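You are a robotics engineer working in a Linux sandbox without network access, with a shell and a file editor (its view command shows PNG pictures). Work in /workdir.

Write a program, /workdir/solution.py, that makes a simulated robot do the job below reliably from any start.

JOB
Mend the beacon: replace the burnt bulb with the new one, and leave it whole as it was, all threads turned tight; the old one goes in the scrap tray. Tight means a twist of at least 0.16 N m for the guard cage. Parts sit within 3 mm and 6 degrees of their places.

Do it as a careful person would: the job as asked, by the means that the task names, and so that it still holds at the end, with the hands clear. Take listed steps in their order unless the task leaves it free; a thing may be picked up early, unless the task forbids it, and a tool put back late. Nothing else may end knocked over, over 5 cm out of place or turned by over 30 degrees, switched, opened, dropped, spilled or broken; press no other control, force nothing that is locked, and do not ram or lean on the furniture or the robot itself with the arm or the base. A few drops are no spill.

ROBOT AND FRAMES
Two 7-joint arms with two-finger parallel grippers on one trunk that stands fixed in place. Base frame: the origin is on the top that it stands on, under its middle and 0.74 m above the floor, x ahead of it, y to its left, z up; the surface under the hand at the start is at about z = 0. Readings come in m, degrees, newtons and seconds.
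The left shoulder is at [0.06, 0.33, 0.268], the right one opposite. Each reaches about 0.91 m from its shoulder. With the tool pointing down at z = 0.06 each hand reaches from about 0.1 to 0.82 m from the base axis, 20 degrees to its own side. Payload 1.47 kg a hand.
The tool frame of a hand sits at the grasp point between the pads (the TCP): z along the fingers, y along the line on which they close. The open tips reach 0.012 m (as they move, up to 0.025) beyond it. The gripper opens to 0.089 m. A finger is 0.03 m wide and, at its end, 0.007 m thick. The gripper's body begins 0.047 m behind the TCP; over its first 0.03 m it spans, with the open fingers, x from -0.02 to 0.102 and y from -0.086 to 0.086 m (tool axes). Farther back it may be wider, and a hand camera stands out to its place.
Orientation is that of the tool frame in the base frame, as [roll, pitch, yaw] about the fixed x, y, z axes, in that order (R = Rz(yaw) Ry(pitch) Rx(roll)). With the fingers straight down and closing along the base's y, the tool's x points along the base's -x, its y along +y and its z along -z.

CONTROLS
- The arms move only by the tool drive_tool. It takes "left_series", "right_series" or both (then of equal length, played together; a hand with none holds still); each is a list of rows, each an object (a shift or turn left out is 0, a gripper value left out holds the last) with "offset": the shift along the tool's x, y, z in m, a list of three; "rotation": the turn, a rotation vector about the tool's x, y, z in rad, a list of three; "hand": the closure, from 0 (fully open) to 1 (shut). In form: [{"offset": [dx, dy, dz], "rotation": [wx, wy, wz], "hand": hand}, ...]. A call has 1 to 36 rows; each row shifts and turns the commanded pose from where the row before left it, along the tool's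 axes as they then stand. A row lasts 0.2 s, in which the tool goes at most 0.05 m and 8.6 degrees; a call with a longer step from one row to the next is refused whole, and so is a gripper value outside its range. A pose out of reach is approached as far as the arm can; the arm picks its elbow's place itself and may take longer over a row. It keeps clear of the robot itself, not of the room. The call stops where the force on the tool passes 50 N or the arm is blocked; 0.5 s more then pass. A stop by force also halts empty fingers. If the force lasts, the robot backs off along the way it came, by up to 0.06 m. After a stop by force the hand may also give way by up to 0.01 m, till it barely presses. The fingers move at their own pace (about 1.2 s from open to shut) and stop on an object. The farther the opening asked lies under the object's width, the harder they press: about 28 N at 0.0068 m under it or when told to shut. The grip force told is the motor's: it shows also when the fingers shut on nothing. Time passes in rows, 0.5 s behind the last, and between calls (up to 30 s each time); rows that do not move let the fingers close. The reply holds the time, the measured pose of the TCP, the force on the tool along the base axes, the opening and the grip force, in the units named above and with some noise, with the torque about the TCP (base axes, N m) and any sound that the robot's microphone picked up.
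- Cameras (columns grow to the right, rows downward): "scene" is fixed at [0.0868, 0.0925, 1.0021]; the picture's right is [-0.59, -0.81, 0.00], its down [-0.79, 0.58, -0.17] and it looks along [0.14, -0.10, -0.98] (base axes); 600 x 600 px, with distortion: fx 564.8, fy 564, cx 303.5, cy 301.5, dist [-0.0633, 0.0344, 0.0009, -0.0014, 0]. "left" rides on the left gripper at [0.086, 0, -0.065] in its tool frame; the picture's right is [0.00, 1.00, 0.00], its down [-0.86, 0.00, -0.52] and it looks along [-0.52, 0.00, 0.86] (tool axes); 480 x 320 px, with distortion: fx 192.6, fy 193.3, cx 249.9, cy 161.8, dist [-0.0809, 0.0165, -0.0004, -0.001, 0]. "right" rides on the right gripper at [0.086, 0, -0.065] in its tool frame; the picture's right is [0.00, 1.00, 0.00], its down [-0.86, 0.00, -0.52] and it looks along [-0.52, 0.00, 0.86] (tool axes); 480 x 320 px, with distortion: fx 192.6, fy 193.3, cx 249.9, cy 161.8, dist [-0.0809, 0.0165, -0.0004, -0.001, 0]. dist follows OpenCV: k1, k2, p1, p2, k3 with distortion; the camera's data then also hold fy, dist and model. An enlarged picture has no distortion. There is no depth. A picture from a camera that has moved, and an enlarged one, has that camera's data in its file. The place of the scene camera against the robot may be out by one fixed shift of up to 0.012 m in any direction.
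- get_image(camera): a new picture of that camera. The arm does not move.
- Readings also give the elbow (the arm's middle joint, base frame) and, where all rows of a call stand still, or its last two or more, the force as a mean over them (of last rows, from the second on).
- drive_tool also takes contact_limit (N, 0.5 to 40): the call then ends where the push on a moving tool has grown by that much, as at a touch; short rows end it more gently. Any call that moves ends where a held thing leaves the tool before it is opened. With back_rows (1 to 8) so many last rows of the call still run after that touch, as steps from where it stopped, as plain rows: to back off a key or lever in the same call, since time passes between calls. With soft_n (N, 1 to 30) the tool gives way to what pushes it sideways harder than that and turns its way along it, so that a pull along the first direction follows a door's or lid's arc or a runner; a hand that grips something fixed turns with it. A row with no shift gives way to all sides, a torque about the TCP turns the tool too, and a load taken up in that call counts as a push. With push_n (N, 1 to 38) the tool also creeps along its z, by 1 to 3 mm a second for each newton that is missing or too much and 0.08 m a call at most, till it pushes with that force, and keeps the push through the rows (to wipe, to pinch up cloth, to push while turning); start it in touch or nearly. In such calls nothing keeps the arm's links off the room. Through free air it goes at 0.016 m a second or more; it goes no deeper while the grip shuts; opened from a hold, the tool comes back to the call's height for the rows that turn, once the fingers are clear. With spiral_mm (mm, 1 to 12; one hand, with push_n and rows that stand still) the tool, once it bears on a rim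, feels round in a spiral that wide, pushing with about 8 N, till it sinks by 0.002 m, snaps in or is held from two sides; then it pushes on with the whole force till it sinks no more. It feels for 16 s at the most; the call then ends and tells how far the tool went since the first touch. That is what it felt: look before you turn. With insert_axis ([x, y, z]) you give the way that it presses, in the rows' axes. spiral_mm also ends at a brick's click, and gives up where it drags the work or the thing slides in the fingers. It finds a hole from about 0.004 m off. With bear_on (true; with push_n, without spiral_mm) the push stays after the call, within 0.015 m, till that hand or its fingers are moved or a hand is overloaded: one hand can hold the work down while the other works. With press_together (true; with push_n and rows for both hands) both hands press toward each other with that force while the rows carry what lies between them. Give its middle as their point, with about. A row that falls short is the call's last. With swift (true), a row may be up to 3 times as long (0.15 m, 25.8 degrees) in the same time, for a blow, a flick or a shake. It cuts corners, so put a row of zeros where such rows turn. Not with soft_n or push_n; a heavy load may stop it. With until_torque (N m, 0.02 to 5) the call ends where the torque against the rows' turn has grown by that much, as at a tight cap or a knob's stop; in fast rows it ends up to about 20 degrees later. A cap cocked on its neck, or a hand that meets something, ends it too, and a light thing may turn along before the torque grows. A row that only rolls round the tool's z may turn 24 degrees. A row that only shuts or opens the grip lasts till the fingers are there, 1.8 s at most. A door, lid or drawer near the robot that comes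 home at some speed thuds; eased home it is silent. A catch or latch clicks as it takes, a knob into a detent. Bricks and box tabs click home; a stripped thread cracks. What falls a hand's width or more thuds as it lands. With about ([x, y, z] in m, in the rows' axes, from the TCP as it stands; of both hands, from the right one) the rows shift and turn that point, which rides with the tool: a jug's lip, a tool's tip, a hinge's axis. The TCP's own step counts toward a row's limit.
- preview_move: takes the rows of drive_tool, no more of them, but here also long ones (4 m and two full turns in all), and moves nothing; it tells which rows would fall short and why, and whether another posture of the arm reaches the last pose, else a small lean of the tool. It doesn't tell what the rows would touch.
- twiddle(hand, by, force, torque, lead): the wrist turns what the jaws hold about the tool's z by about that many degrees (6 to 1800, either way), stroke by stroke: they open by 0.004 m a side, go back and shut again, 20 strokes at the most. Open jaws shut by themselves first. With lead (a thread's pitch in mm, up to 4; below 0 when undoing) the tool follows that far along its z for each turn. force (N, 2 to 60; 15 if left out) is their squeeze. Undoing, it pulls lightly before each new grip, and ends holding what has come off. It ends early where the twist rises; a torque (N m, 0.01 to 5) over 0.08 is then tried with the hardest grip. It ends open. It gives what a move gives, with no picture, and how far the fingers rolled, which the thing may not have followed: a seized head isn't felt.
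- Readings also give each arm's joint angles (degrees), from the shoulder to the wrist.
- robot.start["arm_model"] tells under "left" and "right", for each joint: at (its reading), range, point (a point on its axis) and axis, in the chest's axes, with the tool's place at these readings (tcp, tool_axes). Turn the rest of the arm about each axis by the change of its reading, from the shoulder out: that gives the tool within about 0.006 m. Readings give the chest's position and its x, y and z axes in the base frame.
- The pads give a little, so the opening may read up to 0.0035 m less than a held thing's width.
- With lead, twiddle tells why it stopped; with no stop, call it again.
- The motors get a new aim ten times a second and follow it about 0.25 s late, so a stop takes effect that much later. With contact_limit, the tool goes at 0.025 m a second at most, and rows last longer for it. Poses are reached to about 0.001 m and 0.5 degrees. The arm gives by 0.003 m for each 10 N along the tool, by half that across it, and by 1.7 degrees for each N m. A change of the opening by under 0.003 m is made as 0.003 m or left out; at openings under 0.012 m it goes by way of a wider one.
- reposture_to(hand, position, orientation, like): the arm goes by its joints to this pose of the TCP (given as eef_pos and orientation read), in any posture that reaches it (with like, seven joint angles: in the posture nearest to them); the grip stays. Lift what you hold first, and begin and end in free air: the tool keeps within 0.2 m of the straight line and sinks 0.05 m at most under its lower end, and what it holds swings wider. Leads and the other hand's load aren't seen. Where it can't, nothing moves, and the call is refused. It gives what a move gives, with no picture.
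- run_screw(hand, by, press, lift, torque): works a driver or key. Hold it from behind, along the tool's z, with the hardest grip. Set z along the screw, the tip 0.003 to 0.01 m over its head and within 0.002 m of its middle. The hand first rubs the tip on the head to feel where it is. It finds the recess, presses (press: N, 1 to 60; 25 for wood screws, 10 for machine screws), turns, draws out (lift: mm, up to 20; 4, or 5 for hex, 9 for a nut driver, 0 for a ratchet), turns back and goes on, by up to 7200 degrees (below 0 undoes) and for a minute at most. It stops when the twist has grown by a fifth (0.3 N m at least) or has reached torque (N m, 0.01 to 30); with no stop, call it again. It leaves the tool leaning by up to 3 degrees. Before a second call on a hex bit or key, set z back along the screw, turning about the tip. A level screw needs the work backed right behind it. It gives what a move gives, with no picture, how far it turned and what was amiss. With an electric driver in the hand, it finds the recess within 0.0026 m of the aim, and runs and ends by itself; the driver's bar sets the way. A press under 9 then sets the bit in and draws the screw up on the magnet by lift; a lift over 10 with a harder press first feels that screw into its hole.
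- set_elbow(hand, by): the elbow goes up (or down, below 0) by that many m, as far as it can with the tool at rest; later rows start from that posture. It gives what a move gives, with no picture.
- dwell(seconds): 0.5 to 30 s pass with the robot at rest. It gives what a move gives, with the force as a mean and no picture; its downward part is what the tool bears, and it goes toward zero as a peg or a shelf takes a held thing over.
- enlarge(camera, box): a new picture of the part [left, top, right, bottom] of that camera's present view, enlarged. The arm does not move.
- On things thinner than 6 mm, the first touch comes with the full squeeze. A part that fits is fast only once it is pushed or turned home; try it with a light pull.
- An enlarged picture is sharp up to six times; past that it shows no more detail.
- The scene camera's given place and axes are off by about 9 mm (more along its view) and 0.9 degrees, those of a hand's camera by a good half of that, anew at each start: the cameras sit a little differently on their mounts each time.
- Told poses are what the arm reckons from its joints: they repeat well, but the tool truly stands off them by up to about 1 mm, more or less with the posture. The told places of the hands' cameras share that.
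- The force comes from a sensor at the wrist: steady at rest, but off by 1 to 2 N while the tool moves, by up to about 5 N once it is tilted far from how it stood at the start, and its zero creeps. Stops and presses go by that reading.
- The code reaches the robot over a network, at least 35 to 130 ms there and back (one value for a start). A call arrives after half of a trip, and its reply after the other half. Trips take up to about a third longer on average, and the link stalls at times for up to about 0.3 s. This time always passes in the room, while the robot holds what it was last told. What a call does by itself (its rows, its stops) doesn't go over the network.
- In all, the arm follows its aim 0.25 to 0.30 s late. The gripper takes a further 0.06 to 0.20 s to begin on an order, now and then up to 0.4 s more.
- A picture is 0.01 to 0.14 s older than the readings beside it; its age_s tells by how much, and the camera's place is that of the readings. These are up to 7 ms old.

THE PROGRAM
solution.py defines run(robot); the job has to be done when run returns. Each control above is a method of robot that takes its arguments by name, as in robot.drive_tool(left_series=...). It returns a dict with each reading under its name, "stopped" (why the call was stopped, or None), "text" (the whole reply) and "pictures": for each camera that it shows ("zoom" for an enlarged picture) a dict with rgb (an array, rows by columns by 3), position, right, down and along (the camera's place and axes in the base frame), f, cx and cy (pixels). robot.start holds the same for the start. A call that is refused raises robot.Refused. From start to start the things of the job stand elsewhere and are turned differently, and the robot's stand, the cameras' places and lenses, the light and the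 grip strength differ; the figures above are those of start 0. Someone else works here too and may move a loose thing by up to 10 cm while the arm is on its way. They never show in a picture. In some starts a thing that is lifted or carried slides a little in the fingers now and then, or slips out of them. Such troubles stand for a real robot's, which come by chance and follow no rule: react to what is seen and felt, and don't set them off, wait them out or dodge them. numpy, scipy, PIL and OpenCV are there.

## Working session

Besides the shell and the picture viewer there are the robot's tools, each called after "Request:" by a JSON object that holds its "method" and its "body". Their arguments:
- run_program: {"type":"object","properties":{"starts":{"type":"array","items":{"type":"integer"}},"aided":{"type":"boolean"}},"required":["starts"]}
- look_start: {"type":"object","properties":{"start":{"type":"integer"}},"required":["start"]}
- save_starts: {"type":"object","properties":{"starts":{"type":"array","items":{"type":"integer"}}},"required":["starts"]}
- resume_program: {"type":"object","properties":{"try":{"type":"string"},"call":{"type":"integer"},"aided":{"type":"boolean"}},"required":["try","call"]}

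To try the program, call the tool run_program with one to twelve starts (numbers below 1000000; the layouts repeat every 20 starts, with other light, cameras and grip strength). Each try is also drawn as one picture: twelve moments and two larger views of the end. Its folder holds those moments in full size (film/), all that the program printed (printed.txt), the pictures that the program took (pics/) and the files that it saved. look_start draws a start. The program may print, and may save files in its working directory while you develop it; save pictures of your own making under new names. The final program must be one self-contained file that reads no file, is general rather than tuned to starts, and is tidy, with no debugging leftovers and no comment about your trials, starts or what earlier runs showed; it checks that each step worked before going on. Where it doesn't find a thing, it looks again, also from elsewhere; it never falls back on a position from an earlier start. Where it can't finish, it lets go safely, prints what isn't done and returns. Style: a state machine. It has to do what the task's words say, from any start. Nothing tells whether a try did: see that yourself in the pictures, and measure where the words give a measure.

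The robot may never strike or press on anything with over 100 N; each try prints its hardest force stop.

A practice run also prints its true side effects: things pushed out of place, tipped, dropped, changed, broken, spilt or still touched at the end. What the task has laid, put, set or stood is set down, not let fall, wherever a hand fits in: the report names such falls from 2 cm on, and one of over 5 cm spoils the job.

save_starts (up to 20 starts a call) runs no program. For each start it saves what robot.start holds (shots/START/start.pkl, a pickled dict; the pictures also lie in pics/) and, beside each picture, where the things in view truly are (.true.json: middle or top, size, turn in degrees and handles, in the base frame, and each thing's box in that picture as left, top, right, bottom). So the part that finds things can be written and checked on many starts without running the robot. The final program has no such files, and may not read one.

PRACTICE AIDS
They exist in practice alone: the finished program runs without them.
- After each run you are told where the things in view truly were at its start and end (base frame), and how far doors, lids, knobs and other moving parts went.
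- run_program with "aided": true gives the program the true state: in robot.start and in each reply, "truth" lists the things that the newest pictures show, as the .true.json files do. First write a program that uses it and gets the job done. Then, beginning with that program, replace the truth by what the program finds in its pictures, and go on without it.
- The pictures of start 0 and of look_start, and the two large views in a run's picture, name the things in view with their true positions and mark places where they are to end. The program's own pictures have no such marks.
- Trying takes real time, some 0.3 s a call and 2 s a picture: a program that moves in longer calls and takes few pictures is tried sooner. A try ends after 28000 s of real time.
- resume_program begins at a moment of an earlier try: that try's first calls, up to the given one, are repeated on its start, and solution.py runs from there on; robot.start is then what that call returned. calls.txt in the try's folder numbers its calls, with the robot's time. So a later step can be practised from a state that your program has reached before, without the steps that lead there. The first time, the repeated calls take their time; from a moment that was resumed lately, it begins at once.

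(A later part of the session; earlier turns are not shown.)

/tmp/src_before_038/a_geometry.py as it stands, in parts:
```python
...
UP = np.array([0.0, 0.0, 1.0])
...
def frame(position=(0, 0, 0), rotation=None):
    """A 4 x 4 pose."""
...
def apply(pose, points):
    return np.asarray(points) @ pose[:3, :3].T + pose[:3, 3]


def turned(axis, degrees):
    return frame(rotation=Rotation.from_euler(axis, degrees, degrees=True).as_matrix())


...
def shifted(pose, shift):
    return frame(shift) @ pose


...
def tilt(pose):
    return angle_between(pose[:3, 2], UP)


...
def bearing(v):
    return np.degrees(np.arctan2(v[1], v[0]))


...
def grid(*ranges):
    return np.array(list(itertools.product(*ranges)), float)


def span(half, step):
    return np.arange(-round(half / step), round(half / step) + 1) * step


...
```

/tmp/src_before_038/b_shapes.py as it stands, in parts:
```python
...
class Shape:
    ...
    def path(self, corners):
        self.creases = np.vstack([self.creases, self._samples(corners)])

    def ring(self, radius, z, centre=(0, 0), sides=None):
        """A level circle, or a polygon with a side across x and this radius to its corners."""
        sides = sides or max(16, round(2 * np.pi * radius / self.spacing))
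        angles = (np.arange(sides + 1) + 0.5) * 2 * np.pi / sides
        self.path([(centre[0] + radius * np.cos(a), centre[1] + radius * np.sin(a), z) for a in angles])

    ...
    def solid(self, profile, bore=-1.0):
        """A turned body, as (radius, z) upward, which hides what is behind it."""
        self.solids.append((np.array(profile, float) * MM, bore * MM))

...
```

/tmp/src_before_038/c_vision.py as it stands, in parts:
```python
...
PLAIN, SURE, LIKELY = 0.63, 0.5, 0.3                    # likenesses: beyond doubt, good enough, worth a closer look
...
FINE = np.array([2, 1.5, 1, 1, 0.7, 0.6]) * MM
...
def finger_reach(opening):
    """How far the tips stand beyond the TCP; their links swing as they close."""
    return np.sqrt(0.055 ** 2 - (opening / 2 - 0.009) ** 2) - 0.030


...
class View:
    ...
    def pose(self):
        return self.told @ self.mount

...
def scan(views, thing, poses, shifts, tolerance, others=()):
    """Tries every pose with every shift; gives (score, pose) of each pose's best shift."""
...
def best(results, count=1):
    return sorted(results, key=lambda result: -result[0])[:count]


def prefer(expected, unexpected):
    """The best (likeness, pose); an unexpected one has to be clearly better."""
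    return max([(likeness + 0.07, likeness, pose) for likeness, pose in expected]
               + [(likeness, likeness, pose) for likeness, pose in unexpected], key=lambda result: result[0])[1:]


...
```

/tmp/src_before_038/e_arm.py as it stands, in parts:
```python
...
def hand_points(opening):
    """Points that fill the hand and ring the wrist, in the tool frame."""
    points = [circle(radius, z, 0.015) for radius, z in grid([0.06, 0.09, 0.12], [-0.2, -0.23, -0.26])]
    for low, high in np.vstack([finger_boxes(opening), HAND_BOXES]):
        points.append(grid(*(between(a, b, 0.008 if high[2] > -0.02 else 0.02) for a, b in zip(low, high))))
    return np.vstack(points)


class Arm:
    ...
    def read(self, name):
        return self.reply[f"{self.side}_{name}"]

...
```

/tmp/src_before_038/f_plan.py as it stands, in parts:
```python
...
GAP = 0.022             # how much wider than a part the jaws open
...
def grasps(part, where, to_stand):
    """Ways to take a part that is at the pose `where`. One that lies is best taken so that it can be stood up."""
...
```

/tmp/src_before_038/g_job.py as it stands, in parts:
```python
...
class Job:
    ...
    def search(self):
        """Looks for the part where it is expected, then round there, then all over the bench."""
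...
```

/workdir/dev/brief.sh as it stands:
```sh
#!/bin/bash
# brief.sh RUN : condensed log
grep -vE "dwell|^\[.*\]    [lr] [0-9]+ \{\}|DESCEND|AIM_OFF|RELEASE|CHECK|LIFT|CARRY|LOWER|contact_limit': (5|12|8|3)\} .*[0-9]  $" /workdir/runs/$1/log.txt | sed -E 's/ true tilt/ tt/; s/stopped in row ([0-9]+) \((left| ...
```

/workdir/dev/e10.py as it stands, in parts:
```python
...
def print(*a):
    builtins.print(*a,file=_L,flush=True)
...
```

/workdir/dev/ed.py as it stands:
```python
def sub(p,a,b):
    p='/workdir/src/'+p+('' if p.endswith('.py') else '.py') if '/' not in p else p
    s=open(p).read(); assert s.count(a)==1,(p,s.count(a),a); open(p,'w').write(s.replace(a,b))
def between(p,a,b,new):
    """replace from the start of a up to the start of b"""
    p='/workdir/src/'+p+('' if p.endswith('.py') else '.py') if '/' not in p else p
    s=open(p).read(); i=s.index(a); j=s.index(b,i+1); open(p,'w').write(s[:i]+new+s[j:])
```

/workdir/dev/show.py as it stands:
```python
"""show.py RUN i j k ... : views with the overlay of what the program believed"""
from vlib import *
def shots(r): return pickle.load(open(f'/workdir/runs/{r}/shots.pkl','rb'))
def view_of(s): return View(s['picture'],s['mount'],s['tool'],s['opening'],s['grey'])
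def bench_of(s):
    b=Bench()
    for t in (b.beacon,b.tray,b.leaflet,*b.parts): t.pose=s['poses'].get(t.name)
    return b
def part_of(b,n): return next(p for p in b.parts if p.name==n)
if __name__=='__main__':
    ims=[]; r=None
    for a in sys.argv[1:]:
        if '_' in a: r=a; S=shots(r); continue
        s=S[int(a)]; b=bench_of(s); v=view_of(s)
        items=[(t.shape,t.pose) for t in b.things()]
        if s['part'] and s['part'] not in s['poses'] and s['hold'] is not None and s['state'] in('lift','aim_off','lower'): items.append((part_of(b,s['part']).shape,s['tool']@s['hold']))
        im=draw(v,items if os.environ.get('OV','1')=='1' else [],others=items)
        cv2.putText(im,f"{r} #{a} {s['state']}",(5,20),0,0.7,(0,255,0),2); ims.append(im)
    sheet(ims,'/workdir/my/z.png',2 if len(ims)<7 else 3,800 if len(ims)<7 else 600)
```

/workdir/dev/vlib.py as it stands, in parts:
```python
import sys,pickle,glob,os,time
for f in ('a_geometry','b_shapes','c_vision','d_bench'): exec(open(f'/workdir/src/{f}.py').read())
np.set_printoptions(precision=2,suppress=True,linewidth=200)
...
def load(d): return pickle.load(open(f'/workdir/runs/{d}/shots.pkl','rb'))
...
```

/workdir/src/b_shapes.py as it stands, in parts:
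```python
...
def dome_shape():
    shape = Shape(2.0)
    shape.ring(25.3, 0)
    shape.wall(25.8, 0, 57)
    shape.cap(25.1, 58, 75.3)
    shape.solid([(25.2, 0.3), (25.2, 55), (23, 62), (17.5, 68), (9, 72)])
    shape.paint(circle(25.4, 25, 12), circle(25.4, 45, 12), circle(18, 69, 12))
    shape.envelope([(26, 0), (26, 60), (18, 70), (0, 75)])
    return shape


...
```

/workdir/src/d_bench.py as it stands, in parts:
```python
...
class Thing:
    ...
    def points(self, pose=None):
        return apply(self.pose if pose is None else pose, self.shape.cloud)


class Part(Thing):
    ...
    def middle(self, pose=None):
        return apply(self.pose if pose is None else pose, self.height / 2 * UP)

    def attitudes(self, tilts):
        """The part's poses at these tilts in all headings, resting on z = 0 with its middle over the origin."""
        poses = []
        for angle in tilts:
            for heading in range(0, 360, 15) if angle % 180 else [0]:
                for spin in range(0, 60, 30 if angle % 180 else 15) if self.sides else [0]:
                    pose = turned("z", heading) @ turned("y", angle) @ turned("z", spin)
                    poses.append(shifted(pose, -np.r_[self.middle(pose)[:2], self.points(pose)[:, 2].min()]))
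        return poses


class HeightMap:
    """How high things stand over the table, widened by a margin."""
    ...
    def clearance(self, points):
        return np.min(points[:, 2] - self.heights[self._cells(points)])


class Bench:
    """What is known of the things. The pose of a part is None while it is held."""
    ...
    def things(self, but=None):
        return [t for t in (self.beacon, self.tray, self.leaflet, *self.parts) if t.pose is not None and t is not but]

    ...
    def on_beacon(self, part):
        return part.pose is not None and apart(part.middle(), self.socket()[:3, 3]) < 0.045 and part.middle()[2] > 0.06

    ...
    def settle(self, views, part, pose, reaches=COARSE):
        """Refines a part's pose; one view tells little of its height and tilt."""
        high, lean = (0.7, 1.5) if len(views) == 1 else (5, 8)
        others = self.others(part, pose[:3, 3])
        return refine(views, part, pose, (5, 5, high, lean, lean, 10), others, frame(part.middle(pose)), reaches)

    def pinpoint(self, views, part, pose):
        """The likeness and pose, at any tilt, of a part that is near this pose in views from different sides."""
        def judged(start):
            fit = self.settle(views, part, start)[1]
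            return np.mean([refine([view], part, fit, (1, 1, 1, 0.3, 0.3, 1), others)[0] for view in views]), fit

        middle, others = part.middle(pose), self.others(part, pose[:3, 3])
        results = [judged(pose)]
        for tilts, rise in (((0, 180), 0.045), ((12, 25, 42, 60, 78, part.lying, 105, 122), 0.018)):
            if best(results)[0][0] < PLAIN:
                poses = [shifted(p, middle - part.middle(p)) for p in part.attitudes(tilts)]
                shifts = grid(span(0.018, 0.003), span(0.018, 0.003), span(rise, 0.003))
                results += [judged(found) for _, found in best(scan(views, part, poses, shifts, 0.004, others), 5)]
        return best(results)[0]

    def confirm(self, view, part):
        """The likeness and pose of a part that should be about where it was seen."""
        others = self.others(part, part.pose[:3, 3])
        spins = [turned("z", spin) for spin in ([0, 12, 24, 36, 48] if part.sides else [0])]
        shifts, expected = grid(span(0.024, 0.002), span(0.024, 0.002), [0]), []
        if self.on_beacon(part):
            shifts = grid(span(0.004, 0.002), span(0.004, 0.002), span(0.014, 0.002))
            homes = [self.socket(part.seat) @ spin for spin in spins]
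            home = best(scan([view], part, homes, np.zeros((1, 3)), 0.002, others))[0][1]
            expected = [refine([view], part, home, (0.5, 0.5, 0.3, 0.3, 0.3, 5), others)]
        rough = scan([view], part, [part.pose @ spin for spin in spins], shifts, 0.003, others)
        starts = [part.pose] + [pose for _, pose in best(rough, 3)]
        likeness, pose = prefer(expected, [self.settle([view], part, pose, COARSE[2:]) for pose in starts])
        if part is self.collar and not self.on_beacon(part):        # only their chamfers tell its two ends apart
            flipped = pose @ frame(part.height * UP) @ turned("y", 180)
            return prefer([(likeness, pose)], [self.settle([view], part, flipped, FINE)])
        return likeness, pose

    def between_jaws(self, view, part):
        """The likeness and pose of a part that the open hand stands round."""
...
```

View /workdir/my/z.png

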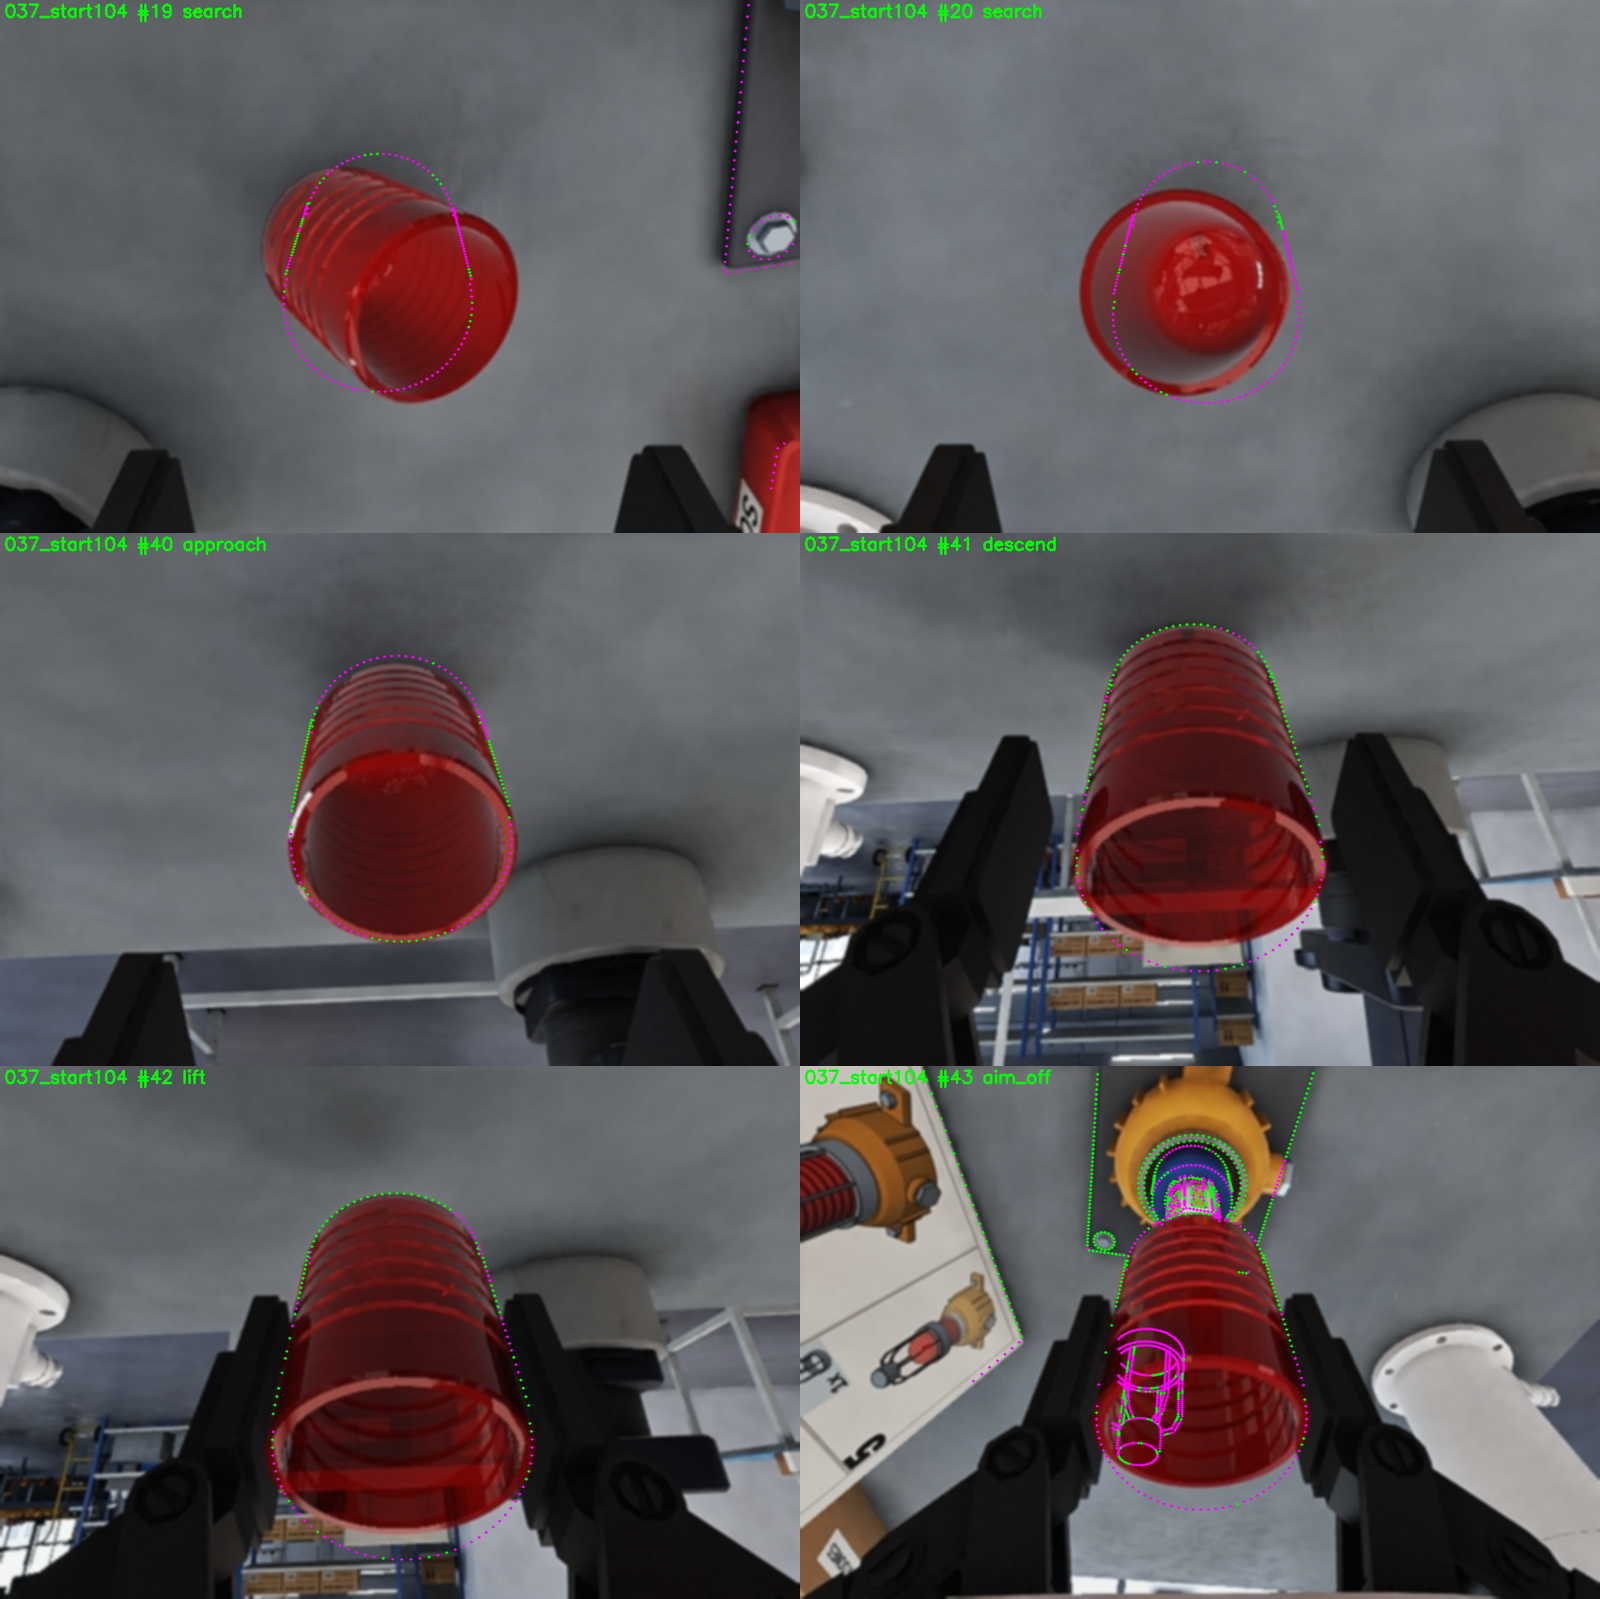

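```bash
cd /workdir/dev && cat > plib.py <<'EOF'
from show import *
for f in ('e_arm','f_plan'): exec(open(f'/workdir/src/{f}.py').read())
def snaps(r): return pickle.load(open(f'/workdir/runs/{r}/snaps.pkl','rb'))['snaps']
def bench_snap(s):
    b=Bench()
    for t in (b.beacon,b.tray,b.leaflet,*b.parts): t.pose=s['poses'].get(t.name)
    return b
EOF
cat > t18.py <<'EOF'
from plib import *
for r in ('037_start100','037_start102','037_start106','037_start108','037_start110','037_start101','037_start111','037_start109'):
    n=0
    for s in snaps(r):
        if s['state']!='make_room': continue
        n+=1
        if n>4: break
        b=bench_snap(s); part=part_of(b,s['part'])
        hand = hand_points(part.width + GAP) + (finger_reach(part.width) - finger_reach(part.width + GAP)) * UP
        opts=grasps(part,part.pose,s['goal']!='TRAY'); why=collections.Counter()
        maps={t.name:HeightMap(t.points(),0.004) for t in b.things(but=part)}; maps['table']=HeightMap(np.zeros((1,3)),0)
        for o in opts:
            pts=np.vstack([apply(o.pose + k * (o.hover - o.pose), hand) for k in (0, 0.3, 0.6, 1)])
            bad=tuple(k for k,m in maps.items() if m.clearance(pts)<0.002)
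            why[('table',) if 'table' in bad else bad]+=1
        print(r,s['n'],part.name,(part.middle()*1000).round(),round(tilt(part.pose)),'head',round(bearing(part.pose[:3,2])),dict(why))
EOF
python3 t18.py
```

```text
037_start100 166 burnt bulb [283. -71.  15.] 98 head 163 {('table',): 23, ('beacon', 'scrap tray'): 19, ('scrap tray',): 6}
037_start100 298 new bulb [177. 197.  29.] 0 head 0 {(): 6}
037_start100 321 new bulb [177. 198.  29.] 0 head 0 {(): 6}
037_start100 353 new bulb [176. 198.  29.] 0 head 0 {(): 6}
037_start102 187 burnt bulb [366. -43.  15.] 99 head -44 {('table',): 27, ('scrap tray', 'leaflet'): 21}
037_start102 209 burnt bulb [399. -68.  15.] 99 head -42 {('table',): 27, ('leaflet',): 17, ('scrap tray', 'leaflet'): 4}
037_start102 230 burnt bulb [410. -92.  15.] 99 head -46 {('table',): 27, ('leaflet',): 21}
037_start102 259 burnt bulb [ 430. -126.   16.] 98 head -60 {('table',): 23, (): 15, ('leaflet',): 10}
037_start106 285 dome [ 393. -215.   25.] 88 head 118 {('table',): 10, ('beacon', 'scrap tray', 'burnt bulb', 'new bulb'): 1, ('beacon', 'scrap tray', 'new bulb'): 1, ('scrap tray', 'burnt bulb'): 14, ('scrap tray',): 22, ('scrap tray', 'burnt bulb', 'new bulb'): 5, ('scrap tray', 'new bulb'): 1, ('beacon', 'scrap tray', 'burnt bulb', 'new bulb', 'holding collar'): 2, ('beacon', 'scrap tray', 'new bulb', 'holding collar'): 4}
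037_start106 302 dome [ 402. -222.   25.] 88 head 119 {('table',): 10, ('scrap tray', 'burnt bulb', 'new bulb'): 7, ('beacon', 'scrap tray', 'burnt bulb', 'new bulb'): 1, ('scrap tray', 'burnt bulb'): 12, ('scrap tray',): 24, ('beacon', 'scrap tray', 'burnt bulb', 'new bulb', 'holding collar'): 5, ('beacon', 'scrap tray', 'new bulb', 'holding collar'): 1}
037_start106 321 dome [ 410. -230.   24.] 88 head 121 {('table',): 10, ('scrap tray', 'burnt bulb', 'new bulb'): 8, ('scrap tray', 'burnt bulb'): 12, ('scrap tray',): 24, ('beacon', 'scrap tray', 'burnt bulb', 'new bulb', 'holding collar'): 6}
037_start106 350 dome [ 414. -239.   25.] 89 head 119 {('table',): 11, ('scrap tray', 'burnt bulb', 'new bulb'): 7, ('scrap tray', 'burnt bulb'): 12, ('scrap tray',): 24, ('beacon', 'scrap tray', 'burnt bulb', 'new bulb', 'holding collar'): 6}
037_start108 155 new bulb [291. 123.  29.] 0 head 0 {('dome',): 6}
037_start108 169 new bulb [289. 131.  29.] 0 head 0 {('dome',): 6}
037_start110 233 holding collar [222. -27.  13.] 180 head 137 {('beacon', 'scrap tray', 'leaflet', 'new bulb'): 1, ('table',): 12, ('beacon', 'scrap tray', 'leaflet'): 1, ('scrap tray',): 2, (): 5, ('beacon',): 1, ('beacon', 'new bulb', 'guard cage'): 1, ('beacon', 'new bulb'): 1}
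037_start110 259 holding collar [191.  -9.  14.] 179 head 151 {('beacon', 'leaflet', 'new bulb'): 1, ('table',): 12, ('beacon', 'scrap tray', 'leaflet', 'burnt bulb'): 1, ('scrap tray', 'burnt bulb'): 1, (): 6, ('beacon',): 1, ('beacon', 'new bulb', 'guard cage'): 1, ('beacon', 'new bulb'): 1}
037_start101 299 holding collar [539. 400.  13.] 0 head 0 {(): 18}
```

```bash
cd /workdir && for r in 106 103 108 110; do echo "=== $r"; dev/brief.sh 037_start$r 220 | awk '/DROP/{f=1} f' | awk '/preview/{n++; if(n>1) next} !/preview/{n=0} {print}' | grep -vE "candidates|confirm #[0-9]+ [0-9.]+s [a-z ]+ 0\.[0-4]|find_flat|RECOVER|UPSET|sight_b|in_hand|between_j|pinpoint #[0-9]+ [0-9.]+s [a-z ]+ 0\.[0-4]" | sed -E 's/left elbow.*//; s/right elbow.*/R/; s/hand would fall short: //' | cut -c1-140 | head -46; done
```

```text
=== 106
[268  497.6] DROP dome (346.1 -48.1 175.4) tilt 0.1 yaw -86 ERR (-74.9 49.9 108.4) tt 0 yaw -80.0
[274  506.0] SEARCH dome SOCKET 
[285  522.1]   pinpoint #66 22.9s dome 0.68 (392.7 -214.8 24.8) tilt 88.2 yaw 119 ERR (-0.3 0.2 -0.2) tt 90 yaw 28.0
[285  522.1] APPROACH dome SOCKET 
[285  522.1] MAKE_ROOM dome SOCKET 
[285  522.1] SHOVE dome SOCKET 
[289  555.3]    l 16 {'cl': 4} p=(337.3 -182.0 57.1) F=[0.4, 0.7, 0.3] Tz=0.01 w=0.0 j7=-22.0 e=0.37  
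[290  558.3]    l 22 {'cl': 6} p=(364.0 -198.5 58.1) F=[0.0, 0.6, 0.8] Tz=0.01 w=0.0 j7=-25.9 e=0.36 STOP12  
[291  560.8] SEARCH dome SOCKET 
[301  571.9]   pinpoint #70 26.6s dome 0.74 (402.0 -221.7 25.2) tilt 88.3 yaw 119 ERR (0.0 0.3 -0.8) tt 90 yaw 28.0
[301  571.9] APPROACH dome SOCKET 
[302  600.5] MAKE_ROOM dome SOCKET 
[302  600.5] SHOVE dome SOCKET 
[306  610.3]    l 15 {'cl': 4} p=(348.9 -168.9 57.9) F=[0.1, 0.5, 0.4] Tz=0.01 w=0.0 j7=-38.4 e=0.38  
[307  613.9]    l 26 {'cl': 6} p=(376.5 -195.1 58.5) F=[0.4, 0.6, 0.4] Tz=0.01 w=0.0 j7=-42.7 e=0.36 STOP15  
[308  616.4] SEARCH dome SOCKET 
[320  629.6]   pinpoint #76 25.9s dome 0.67 (409.9 -230.4 24.1) tilt 87.7 yaw 119 ERR (-0.1 0.6 -0.9) tt 90 yaw 30.0
[320  629.6] APPROACH dome SOCKET 
[321  657.6] MAKE_ROOM dome SOCKET 
[321  657.6] SHOVE dome SOCKET 
[325  667.6]    l 16 {'cl': 4} p=(372.6 -165.5 56.6) F=[0.0, 0.6, 0.3] Tz=0.01 w=0.0 j7=-56.5 e=0.37  
[326  671.1]    l 26 {'cl': 6} p=(390.9 -196.5 56.9) F=[-0.1, 0.3, 0.4] Tz=0.01 w=0.0 j7=-60.1 e=0.36 STOP14  
[327  673.6] SEARCH dome SOCKET 
[343  688.1]   confirm #86 0.1s dome 0.51 (435.4 -250.0 26.0) tilt 90.6 yaw 22 ERR (20.4 -11.0 1.0) tt 90 yaw 29.0
[349  726.6]   pinpoint #88 22.1s dome 0.75 (414.5 -238.9 24.9) tilt 89.1 yaw 120 ERR (-0.5 0.1 -0.1) tt 90 yaw 29.0
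[349  726.6] APPROACH dome SOCKET 
[350  751.1] MAKE_ROOM dome SOCKET 
[350  751.1] SHOVE dome SOCKET 
[354  760.2]    l 15 {'cl': 4} p=(378.1 -173.1 57.7) F=[0.1, -0.1, 0.4] Tz=0.02 w=0.0 j7=30.3 e=0.39  
[355  766.0]    l 26 {'cl': 6} p=(415.4 -238.4 57.1) F=[-0.7, 0.8, 0.9] Tz=0.01 w=0.0 j7=22.1 e=0.35  
[356  768.4] SEARCH dome SOCKET 
[360  771.4]   confirm #90 0.0s dome 0.50 (441.5 -282.1 24.7) tilt 89.6 yaw 120 ERR (0.5 0.9 -0.3) tt 90 yaw 30.0
[361  771.4]    preview: left row 8 (row 8: the arm is stretched; short by 0.01 m and 1.0 degrees; no clear posture reaches the last pose fr
[389  771.4]    preview: left row 8 (row 8: the arm is stretched; short by 0.01 m and 1.0 degrees; no clear posture reaches the last pose fr
[430  819.0]   confirm #106 0.1s dome 0.50 (441.6 -283.7 25.4) tilt 92.1 yaw -63 ERR (0.6 -0.7 0.4) tt 90 yaw 30.0
[431  819.0]    preview: left row 10 (row 10: the arm is stretched; short by 0.019 m and 2.0 degrees; no clear posture reaches the last pose
[456  819.0]    preview: left row 10 (row 10: the arm is stretched; short by 0.019 m and 2.0 degrees; no clear posture reaches the last pose
[488  836.4]    preview: left row 10 (row 10: the arm is stretched; short by 0.029 m and 2.0 degrees; no clear posture reaches the last pose
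[514  836.4]   confirm #116 0.0s dome 0.72 (440.4 -283.2 25.3) tilt 89.1 yaw 120 ERR (-0.6 -0.2 0.3) tt 90 yaw 30.0
[515  836.4]    preview: left row 10 (row 10: the arm is stretched; short by 0.012 m and 1.0 degrees; no clear posture reaches the last pose
[540  836.4]    preview: left row 11 (row 11: the arm is stretched; short by 0.029 m and 2.0 degrees; no clear posture reaches the last pose
[564  836.4]   confirm #118 0.1s dome 0.57 (274.6 -196.5 26.0) tilt 89.8 yaw -90 ERR (-166.4 86.5 1.0) tt 90 yaw 30.0
[570  859.4]   pinpoint #120 18.0s dome 0.54 (270.6 -186.3 7.1) tilt 120.8 yaw 90 ERR (-170.4 96.7 -17.9) tt 90 yaw 30.0
[580  884.2]   confirm #128 0.0s dome 0.81 (440.8 -283.1 25.4) tilt 88.9 yaw 119 ERR (-0.2 -0.1 0.4) tt 90 yaw 30.0
[581  884.2]    preview: left row 17 (row 17: the arm is stretched; short by 0.02 m and 1.0 degrees; no clear posture reaches the last pose 
[636  967.3]   confirm #146 0.1s dome 0.58 (318.9 -192.2 26.0) tilt 92.6 yaw 0 ERR (-122.1 90.8 1.0) tt 90 yaw 30.0
=== 103
[114  206.1] DROP dome (360.8 -99.2 167.0) tilt 0.2 yaw -95 ERR (70.8 -49.2 -2.0) tt 0 yaw -90.0
[120  214.3] SEARCH dome TABLE 
[130  230.2]   pinpoint #25 24.6s dome 0.55 (511.5 -100.0 34.8) tilt 38.9 yaw -2 ERR (8.5 2.0 -1.2) tt 134 yaw -87.0
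[139  266.7]   pinpoint #30 26.5s dome 0.53 (510.4 -100.4 37.8) tilt 41.1 yaw -0 ERR (7.4 1.6 1.8) tt 134 yaw -87.0
[148  301.3]   pinpoint #35 22.6s dome 0.55 (510.6 -101.0 38.7) tilt 46.5 yaw -14 ERR (7.6 1.0 2.7) tt 134 yaw -87.0
[150  301.3] APPROACH holding collar TABLE 
[154  329.2]   confirm #38 0.2s holding collar 0.88 (289.6 -49.8 75.5) tilt 0.1 yaw -90 ERR (-0.4 0.2 0.5) tt 0 yaw -90.0
[157  331.9]   confirm #39 0.3s holding collar 0.87 (289.7 -49.7 75.5) tilt 0.0 yaw -90 ERR (-0.3 0.3 0.5) tt 0 yaw -90.0
[171  362.8]    l 24 {'cl': 3} p=(420.1 119.7 36.2) F=[0.4, -0.2, 0.0] Tz=0.01 w=0.0407 j7=31.8 e=0.55 STOP18  
[174  366.6]   confirm #42 0.1s holding collar 0.82 (419.9 120.3 13.3) tilt 0.3 yaw -90 ERR (-0.1 0.3 0.3) tt 0 yaw -90.0
[174  366.6] APPROACH burnt bulb TRAY 
[179  371.6]   confirm #43 0.5s burnt bulb 0.74 (290.0 -49.7 87.1) tilt 0.1 yaw -90 ERR (-0.0 0.3 0.1) tt 0 yaw -90.0
[194  403.0]    l 24 {'cl': 3} p=(300.0 -280.7 50.5) F=[0.0, 0.0, 0.7] Tz=0.02 w=0.0217 j7=77.4 e=0.42 STOP20  
[197  406.9]   confirm #47 0.3s burnt bulb 0.74 (300.7 -280.5 33.5) tilt 0.1 yaw -90 ERR (0.7 0.5 0.5) tt 0 yaw -90.0
[197  406.9] APPROACH new bulb SOCKET 
[200  411.0]   confirm #48 0.5s new bulb 0.79 (405.1 -31.8 29.2) tilt 0.3 yaw 56 ERR (0.1 0.2 0.2) tt 0 yaw 116.0
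[213  434.9]    l 25 {'cl': 3} p=(290.3 -50.2 105.0) F=[0.0, -0.1, 0.2] Tz=0.02 w=0.0217 j7=62.2 e=0.55 STOP17  
[216  438.5]   confirm #52 0.5s new bulb 0.77 (290.0 -49.8 87.0) tilt 0.1 yaw -89 ERR (0.0 0.2 -0.0) tt 0 yaw 91.0
[216  438.5] APPROACH holding collar SOCKET 
[220  443.6]   confirm #53 0.1s holding collar 0.82 (420.1 120.3 13.3) tilt 0.3 yaw -90 ERR (0.1 0.3 0.3) tt 0 yaw -90.0
[233  469.6]    l 25 {'cl': 3} p=(290.0 -49.9 98.1) F=[0.1, -0.1, 0.7] Tz=0.03 w=0.0407 j7=61.3 e=0.55 STOP18  
[236  473.2]   confirm #57 0.1s holding collar 0.87 (290.0 -49.4 75.5) tilt 0.0 yaw -90 ERR (0.0 0.6 0.5) tt 0 yaw -91.0
[236  473.2] APPROACH dome SOCKET 
[240  481.6] SEARCH dome SOCKET 
[244  486.9]   confirm #60 0.1s dome 0.72 (510.6 -103.2 38.6) tilt 45.8 yaw -12 ERR (7.6 -1.2 2.6) tt 134 yaw -87.0
[250  494.9]   pinpoint #62 0.1s dome 0.70 (511.6 -103.2 43.8) tilt 46.5 yaw -12 ERR (8.6 -1.2 7.8) tt 134 yaw -87.0
[250  494.9] APPROACH dome SOCKET 
[253  502.1]   confirm #63 0.1s dome 0.50 (520.1 -103.1 44.0) tilt 46.7 yaw -11 ERR (17.1 -1.1 8.0) tt 134 yaw -87.0
[256  505.7] SEARCH dome SOCKET 
[260  511.7]   confirm #66 0.1s dome 0.69 (511.4 -102.7 44.1) tilt 45.9 yaw -10 ERR (8.4 -0.7 8.1) tt 134 yaw -87.0
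[266  519.7]   pinpoint #68 0.1s dome 0.75 (512.1 -102.7 44.7) tilt 46.0 yaw -10 ERR (9.1 -0.7 8.7) tt 134 yaw -87.0
[266  519.7] APPROACH dome SOCKET 
[269  526.7] SEARCH dome SOCKET 
[273  531.8]   confirm #71 0.1s dome 0.66 (511.3 -102.7 44.8) tilt 45.6 yaw -11 ERR (8.3 -0.7 8.8) tt 134 yaw -87.0
[279  540.1]   pinpoint #73 0.1s dome 0.74 (511.8 -102.9 45.0) tilt 44.9 yaw -11 ERR (8.8 -0.9 9.0) tt 134 yaw -87.0
[279  540.1] APPROACH dome SOCKET 
[282  547.6] SEARCH dome SOCKET 
[286  552.6]   confirm #76 0.1s dome 0.71 (511.2 -102.6 45.0) tilt 44.7 yaw -11 ERR (8.2 -0.6 9.0) tt 134 yaw -87.0
[292  560.6]   pinpoint #78 0.1s dome 0.76 (512.2 -102.9 45.1) tilt 45.9 yaw -11 ERR (9.2 -0.9 9.1) tt 134 yaw -87.0
[292  560.6] APPROACH dome SOCKET 
[295  567.6] SEARCH dome SOCKET 
[299  572.6]   confirm #81 0.1s dome 0.70 (511.5 -102.8 45.0) tilt 45.1 yaw -11 ERR (8.5 -0.8 9.0) tt 134 yaw -87.0
[305  580.6]   pinpoint #83 0.1s dome 0.73 (511.9 -102.9 45.4) tilt 45.1 yaw -11 ERR (8.9 -0.9 9.4) tt 134 yaw -87.0
[305  580.6] APPROACH dome SOCKET 
[308  588.3] SEARCH dome SOCKET 
[312  593.4]   confirm #86 0.1s dome 0.73 (511.5 -102.7 45.4) tilt 44.8 yaw -11 ERR (8.5 -0.7 9.4) tt 134 yaw -87.0
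=== 108
[ 96  194.5] DROP dome (453.2 143.5 199.3) tilt 35.8 yaw -90 ERR (163.2 193.5 32.3) tt 0 yaw -90.0
[102  203.1] SEARCH dome TABLE 
[112  220.7]   pinpoint #22 0.4s dome 0.67 (281.2 76.9 24.1) tilt 90.7 yaw 171 ERR (0.2 -0.1 -1.9) tt 90 yaw -100.0
[112  220.7] APPROACH holding collar TABLE 
[116  225.1]   confirm #23 0.2s holding collar 0.86 (290.1 -50.2 75.5) tilt 0.0 yaw -90 ERR (0.1 -0.2 0.5) tt 0 yaw -90.0
[130  258.7]    l 24 {'cl': 3} p=(481.8 320.0 36.7) F=[0.0, -0.1, 0.4] Tz=0.01 w=0.0403 j7=-3.8 e=0.54 STOP18  
[133  262.3]   confirm #26 0.1s holding collar 0.82 (481.2 319.7 13.2) tilt 0.4 yaw -90 ERR (0.2 -0.3 0.2) tt 0 yaw -98.0
[133  262.3] APPROACH burnt bulb TRAY 
[139  270.1]   confirm #27 0.7s burnt bulb 0.75 (290.3 -50.0 87.0) tilt 0.2 yaw -90 ERR (0.3 -0.0 0.0) tt 0 yaw -90.0
[152  299.4]    l 24 {'cl': 3} p=(300.5 -280.8 57.6) F=[-0.5, -0.2, 0.4] Tz=0.02 w=0.0216 j7=74.9 e=0.42 STOP18  
[155  303.1]   confirm #31 0.3s burnt bulb 0.75 (299.6 -281.0 34.3) tilt 0.2 yaw -90 ERR (1.6 0.0 1.3) tt 0 yaw -90.0
[155  303.1] APPROACH new bulb SOCKET 
[155  303.1] MAKE_ROOM new bulb SOCKET 
[156  303.1] SHOVE new bulb SOCKET 
[160  315.2]    l 15 {'cl': 4} p=(335.4 49.7 64.0) F=[0.1, 0.1, 0.4] Tz=0.01 w=0.0 j7=76.0 e=0.56  
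[161  321.6]    l 29 {'cl': 6} p=(293.1 122.6 64.3) F=[0.0, -0.4, 0.1] Tz=0.01 w=0.0 j7=70.1 e=0.57  
[162  324.0] SEARCH new bulb SOCKET 
[168  331.3]   confirm #34 0.4s new bulb 0.63 (289.2 130.6 28.8) tilt 1.0 yaw 22 ERR (-0.8 0.6 -0.2) tt 0 yaw -39.0
[168  331.3] APPROACH new bulb SOCKET 
[169  335.5] MAKE_ROOM new bulb SOCKET 
[170  335.5] SHOVE new bulb SOCKET 
[174  345.7]    l 15 {'cl': 4} p=(351.4 71.3 63.8) F=[0.0, -0.2, 0.5] Tz=0.02 w=0.0 j7=-97.3 e=0.56  
[177  354.3]    l 29 {'cl': 6} p=(289.8 132.1 64.0) F=[0.2, -0.1, 0.1] Tz=0.02 w=0.0 j7=-75.6 e=0.56  
[179  357.8] SEARCH new bulb SOCKET 
[189  369.1]   pinpoint #38 30.9s new bulb 0.61 (255.6 161.0 14.4) tilt 97.8 yaw -55 ERR (-0.4 -1.0 -0.6) tt 99 yaw 133.0
[196  406.4]   pinpoint #41 32.6s new bulb 0.58 (255.9 161.1 14.4) tilt 98.5 yaw -40 ERR (-0.1 -0.9 -0.6) tt 99 yaw 133.0
[199  406.4]   confirm #44 0.4s new bulb 0.57 (256.2 161.8 15.7) tilt 97.6 yaw -35 ERR (0.2 -0.2 0.7) tt 99 yaw 133.0
[205  449.3]   pinpoint #46 38.0s new bulb 0.62 (256.0 161.0 14.6) tilt 98.5 yaw -44 ERR (-0.0 -1.0 -0.4) tt 99 yaw 133.0
[207  449.3]   confirm #48 0.7s new bulb 0.57 (256.3 160.4 16.1) tilt 98.2 yaw -47 ERR (0.3 -1.6 1.1) tt 99 yaw 133.0
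[213  487.3]   pinpoint #50 0.3s new bulb 0.67 (255.7 161.0 14.6) tilt 98.4 yaw -49 ERR (-0.3 -1.0 -0.4) tt 99 yaw 133.0
[213  487.3] APPROACH new bulb SOCKET 
[217  493.7]   confirm #51 0.4s new bulb 0.69 (256.0 160.9 15.0) tilt 97.9 yaw -46 ERR (0.0 -1.1 -0.0) tt 99 yaw 133.0
[231  525.9]    l 24 {'cl': 3} p=(340.1 390.2 30.1) F=[-0.1, -0.2, 0.7] Tz=0.02 w=0.0247 j7=-68.8 e=0.50 STOP17  
[234  529.6]   confirm #55 0.6s new bulb 0.68 (339.8 380.6 15.8) tilt 98.4 yaw -89 ERR (-0.2 -1.4 0.8) tt 99 yaw 90.0
[234  529.6] APPROACH new bulb SOCKET 
[237  534.1]   confirm #56 0.6s new bulb 0.74 (339.9 381.4 16.1) tilt 98.5 yaw -90 ERR (-0.1 -0.6 1.1) tt 99 yaw 90.0
[252  570.7]    l 24 {'cl': 3} p=(370.5 383.1 59.9) F=[-0.8, 0.0, 1.4] Tz=-0.11 w=0.0247 j7=-32.7 e=0.54 STOP19  
[255  574.3]   confirm #60 0.5s new bulb 0.68 (360.3 398.8 29.1) tilt 0.3 yaw 120 ERR (0.3 -2.2 0.1) tt 0 yaw -60.0
[255  574.3] APPROACH new bulb SOCKET 
[258  579.0]   confirm #61 0.4s new bulb 0.82 (359.2 400.0 29.2) tilt 0.2 yaw 180 ERR (-0.8 -1.0 0.2) tt 0 yaw -60.0
[267  595.6] DROP new bulb (382.4 91.1 138.5) tilt 0.3 yaw -159 ERR (21.4 -308.9 78.5) tt 0 yaw -60.0
[273  603.8] SEARCH new bulb SOCKET 
[277  608.2]   confirm #65 0.6s new bulb 0.72 (382.0 92.0 28.6) tilt 0.1 yaw 80 ERR (0.0 -0.0 -0.4) tt 0 yaw -39.0
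[277  608.2] APPROACH new bulb SOCKET 
[280  613.6]   confirm #66 0.6s new bulb 0.77 (381.6 91.4 29.4) tilt 0.2 yaw 81 ERR (-0.4 -0.6 0.4) tt 0 yaw -39.0
[293  637.9]    l 25 {'cl': 3} p=(290.3 -50.6 105.2) F=[-0.1, -0.3, 0.5] Tz=0.02 w=0.0216 j7=-66.3 e=0.55 STOP20  
=== 110
[180  334.7] DROP holding collar (199.9 -79.5 75.2) tilt 0.0 yaw -90 ERR (0.9 0.5 32.2) tt 0 yaw -90.0
[186  342.8] SEARCH holding collar SOCKET 
[190  348.9]   confirm #39 0.1s holding collar 0.62 (199.9 -79.3 13.1) tilt 0.0 yaw -0 ERR (-0.1 0.7 0.1) tt 0 yaw -90.0
[196  357.6]   pinpoint #41 0.1s holding collar 0.77 (199.8 -79.7 13.2) tilt 0.5 yaw 0 ERR (-0.2 0.3 0.2) tt 0 yaw -90.0
[196  357.6] APPROACH holding collar SOCKET 
[199  359.9]   confirm #42 0.1s holding collar 0.76 (199.9 -79.4 13.1) tilt 0.2 yaw -0 ERR (-0.1 0.6 0.1) tt 0 yaw -90.0
[208  372.1] DROP holding collar (273.9 -26.2 140.4) tilt 0.3 yaw -41 ERR (74.9 53.8 97.4) tt 0 yaw -90.0
[214  380.2] SEARCH holding collar SOCKET 
[219  384.3]   confirm #46 0.1s holding collar 0.60 (221.3 -25.9 13.4) tilt 177.7 yaw -178 ERR (0.3 1.1 0.4) tt 180 yaw -53.0
[225  393.0]   pinpoint #48 0.2s holding collar 0.70 (221.7 -26.4 13.3) tilt 179.4 yaw -178 ERR (0.7 0.6 0.3) tt 180 yaw -53.0
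[225  393.0] APPROACH holding collar SOCKET 
[226  393.0]    preview: left row 10, 15 (row 10: the arm would meet the robot's body; short by 0.004 m and 3.0 degrees; another posture of 
[230  398.6]   confirm #49 0.1s holding collar 0.73 (221.9 -26.6 13.4) tilt 179.5 yaw -178 ERR (0.9 0.4 0.4) tt 180 yaw -53.0
[231  398.6]    preview: left row 15, 17 (row 15: the arm would meet the robot's body; short by 0.02 m and 0.0 degrees; another posture of t
[233  398.6] MAKE_ROOM holding collar SOCKET 
[233  398.6] SHOVE holding collar SOCKET 
[237  409.6]    l 15 {'cl': 4} p=(268.6 -54.4 42.3) F=[0.2, 0.2, 0.3] Tz=0.01 w=0.0 j7=29.1 e=0.54  
[238  414.0]    l 19 {'cl': 6} p=(220.9 -26.5 41.8) F=[0.1, 0.2, 0.1] Tz=0.0 w=0.0 j7=34.6 e=0.55  
[239  416.4] SEARCH holding collar SOCKET 
[243  421.7]   confirm #51 0.1s holding collar 0.58 (190.6 -8.0 13.5) tilt 178.0 yaw -177
[249  429.8]   pinpoint #53 0.1s holding collar 0.67 (191.2 -8.9 13.6) tilt 179.3 yaw -177
[249  429.8] APPROACH holding collar SOCKET 
[251  431.9]    preview: left row 10, 11, 12, 13 (row 10: the arm would meet the robot's body; short by 0.009 m and 7.0 degrees; no clear po
[255  437.0]   confirm #54 0.1s holding collar 0.77 (191.2 -8.9 13.6) tilt 179.4 yaw -178
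[256  437.0]    preview: left row 7, 8, 9, 10, 11, 12, 13, 14, 15 (row 7: the arm would meet the robot's body; short by 0.003 m and 6.0 degr
[259  437.0] MAKE_ROOM holding collar SOCKET 
[259  437.0] SHOVE holding collar SOCKET 
[264  449.4]    l 16 {'cl': 4} p=(217.6 37.8 32.2) F=[0.2, 0.1, 0.3] Tz=0.01 w=0.0 j7=32.5 e=0.56  
[265  453.8]    l 19 {'cl': 6} p=(189.8 -10.1 32.2) F=[0.2, 0.3, 0.2] Tz=0.01 w=0.0 j7=35.6 e=0.56  
[266  456.1] SEARCH holding collar SOCKET 
[271  463.4]   confirm #56 0.1s holding collar 0.59 (174.5 -38.3 13.7) tilt 178.4 yaw -177
[277  471.7]   pinpoint #58 0.1s holding collar 0.70 (174.5 -38.8 13.4) tilt 179.4 yaw -177
[277  471.7] APPROACH holding collar SOCKET 
[281  478.9]   confirm #59 0.1s holding collar 0.76 (174.6 -38.8 13.3) tilt 179.4 yaw -178
[282  478.9]    preview: left row 18, 19, 20, 21, 22, 23, 24, 25 (row 18: joint 5, 6 at its end (1 is at the shoulder); short by 0.005 m and
[296  512.2]    l 24 {'cl': 3} p=(179.7 -4.6 33.3) F=[0.3, 0.8, 1.3] Tz=0.0 w=0.0399 j7=-130.0 e=0.44 STOP20  
[299  516.0]   confirm #63 0.1s holding collar 0.81 (179.6 -21.3 19.8) tilt 89.9 yaw -0 ERR (0.6 -0.3 -1.2) tt 90 yaw 180.0
[299  516.0] APPROACH holding collar SOCKET 
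[303  525.6]   confirm #64 0.1s holding collar 0.76 (179.6 -20.7 20.6) tilt 89.5 yaw -0 ERR (0.6 0.3 -0.4) tt 90 yaw 180.0
[318  557.4]    l 24 {'cl': 3} p=(178.5 -51.1 39.1) F=[0.3, 0.2, 1.6] Tz=-0.03 w=0.0396 j7=13.2 e=0.44 STOP16  
[321  561.2]   confirm #68 0.1s holding collar 0.83 (178.9 -57.8 13.1) tilt 0.2 yaw 0 ERR (-0.1 0.2 0.1) tt 0 yaw -134.0
[321  561.2] APPROACH holding collar SOCKET 
[324  564.9]   confirm #69 0.1s holding collar 0.74 (179.1 -57.6 13.1) tilt 0.2 yaw 0 ERR (0.1 0.4 0.1) tt 0 yaw -134.0
[337  591.1]    l 25 {'cl': 3} p=(341.2 50.0 97.7) F=[0.2, 0.2, 1.0] Tz=0.01 w=0.0396 j7=-95.3 e=0.48 STOP19  
[340  594.7]   confirm #73 0.1s holding collar 0.77 (340.6 50.3 75.6) tilt 0.1 yaw -90 ERR (0.6 0.3 0.6) tt 0 yaw 135.0
[340  594.7] APPROACH dome SOCKET 
```

```bash
cd /workdir/dev && cat > p2.py <<'EOF'
from ed import *
sub('b_shapes','''    shape.ring(25.3, 0)
''','''    shape.ring(25.3, 0)
    shape.ring(23.2, 0)
''')
sub('b_shapes','''    shape.solid([(25.2, 0.3), (25.2, 55), (23, 62), (17.5, 68), (9, 72)])''','''    shape.solid([(25.2, 0.1), (25.2, 55), (23, 62), (17.5, 68), (9, 72)])''')
sub('d_bench','''    def attitudes(self, tilts):''','''    def flipped(self, pose):
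        """The pose end for end."""
        return pose @ frame(self.height * UP) @ turned("y", 180)

    def attitudes(self, tilts):''')
between('d_bench','''        middle, others = part.middle(pose), self.others(part, pose[:3, 3])
        results = [judged(pose)]''','''    def confirm(''','''        def tried(poses, rise):
            shifts = grid(span(0.018, 0.003), span(0.018, 0.003), span(rise, 0.003))
            return [judged(found) for _, found in best(scan(views, part, poses, shifts, 0.004, others), 5)]

        middle, others = part.middle(pose), self.others(part, pose[:3, 3])
        results = [judged(pose)]
        for tilts, rise in (((0, 180), 0.045), ((12, 25, 42, 60, 78, part.lying, 105, 122, 138, 155), 0.018)):
            if best(results)[0][0] < PLAIN:
                results += tried([shifted(p, middle - part.middle(p)) for p in part.attitudes(tilts)], rise)
        if not part.sides:      # the two ends of a round part look much alike
            results += tried([part.flipped(best(results)[0][1])], 0.018)
        return best(results)[0]

''')
between('d_bench','''        if part is self.collar and not self.on_beacon(part):''','''        return likeness, pose

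    def between_jaws''','''        if not part.sides and not self.on_beacon(part):
            return prefer([(likeness, pose)], [self.settle([view], part, part.flipped(pose), FINE)])
''')
EOF
python3 p2.py && cat > t19.py <<'EOF'
from show import *
import re
# replay all dome pinpoints of the drop runs
for r in sorted(glob.glob('/workdir/runs/0[23]*_start*')):
    r=os.path.basename(r)
    if r<'027' or not os.path.exists(f'/workdir/runs/{r}/log.txt'): continue
    L=[l for l in open(f'/workdir/runs/{r}/log.txt') if re.search(r'pinpoint #\d+ \S+ dome 0\.[5-9]',l)][:3]
    if not L: continue
    S=shots(r)
    for l in L:
        i=int(re.search(r'#(\d+)',l).group(1)); s=S[i]; b=bench_of(s); p=b.dome
        if 'dome' not in s['poses'] or 'beacon dome' not in s['truth']: continue
        start=p.pose; t=s['truth']['beacon dome']; V=[view_of(S[i-1]),view_of(s)]
        t0=time.time(); lk,pose=b.pinpoint(V,p,start)
        fl=b.settle(V,p,p.flipped(pose))
        print(r,i,'was',l.split('dome')[1][:5],re.search(r'tilt (\S+)',l).group(1),'| now',round(lk,2),round(tilt(pose)),'true',t['tilt'],'err',((p.middle(pose)-t['centre'])*1000).round(1),'flip',round(fl[0],2),round(time.time()-t0),'s',flush=True)
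EOF
python3 t19.py
```

```text
027_start52 56 was  0.85 0.5 | now 0.86 0 true 0 err [ 0.3  1.5 -0. ] flip 0.59 4 s
027_start54 64 was  0.53 91.3 | now 0.52 45 true 101 err [-8.8  0.7 -6.6] flip 0.36 102 s
027_start55 52 was  0.57 88.1 | now 0.61 89 true 90 err [-0.1  1.6 -1. ] flip 0.31 86 s
027_start57 20 was  0.55 91.9 | now 0.59 92 true 90 err [-0.3  0.3 -2.5] flip 0.29 86 s
027_start58 21 was  0.72 90.8 | now 0.7 91 true 90 err [ 0.8 -0.2 -2.7] flip 0.31 91 s
027_start59 22 was  0.59 87.9 | now 0.55 89 true 90 err [-0.9  1.3 -1.4] flip 0.24 89 s
027_start59 49 was  0.60 87.9 | now 0.57 89 true 90 err [-1.   1.1 -1.3] flip 0.31 87 s
Still running in the background as job /tmp/bash_jobs.1000/dd707ad7c6bd (pid 7800).
```

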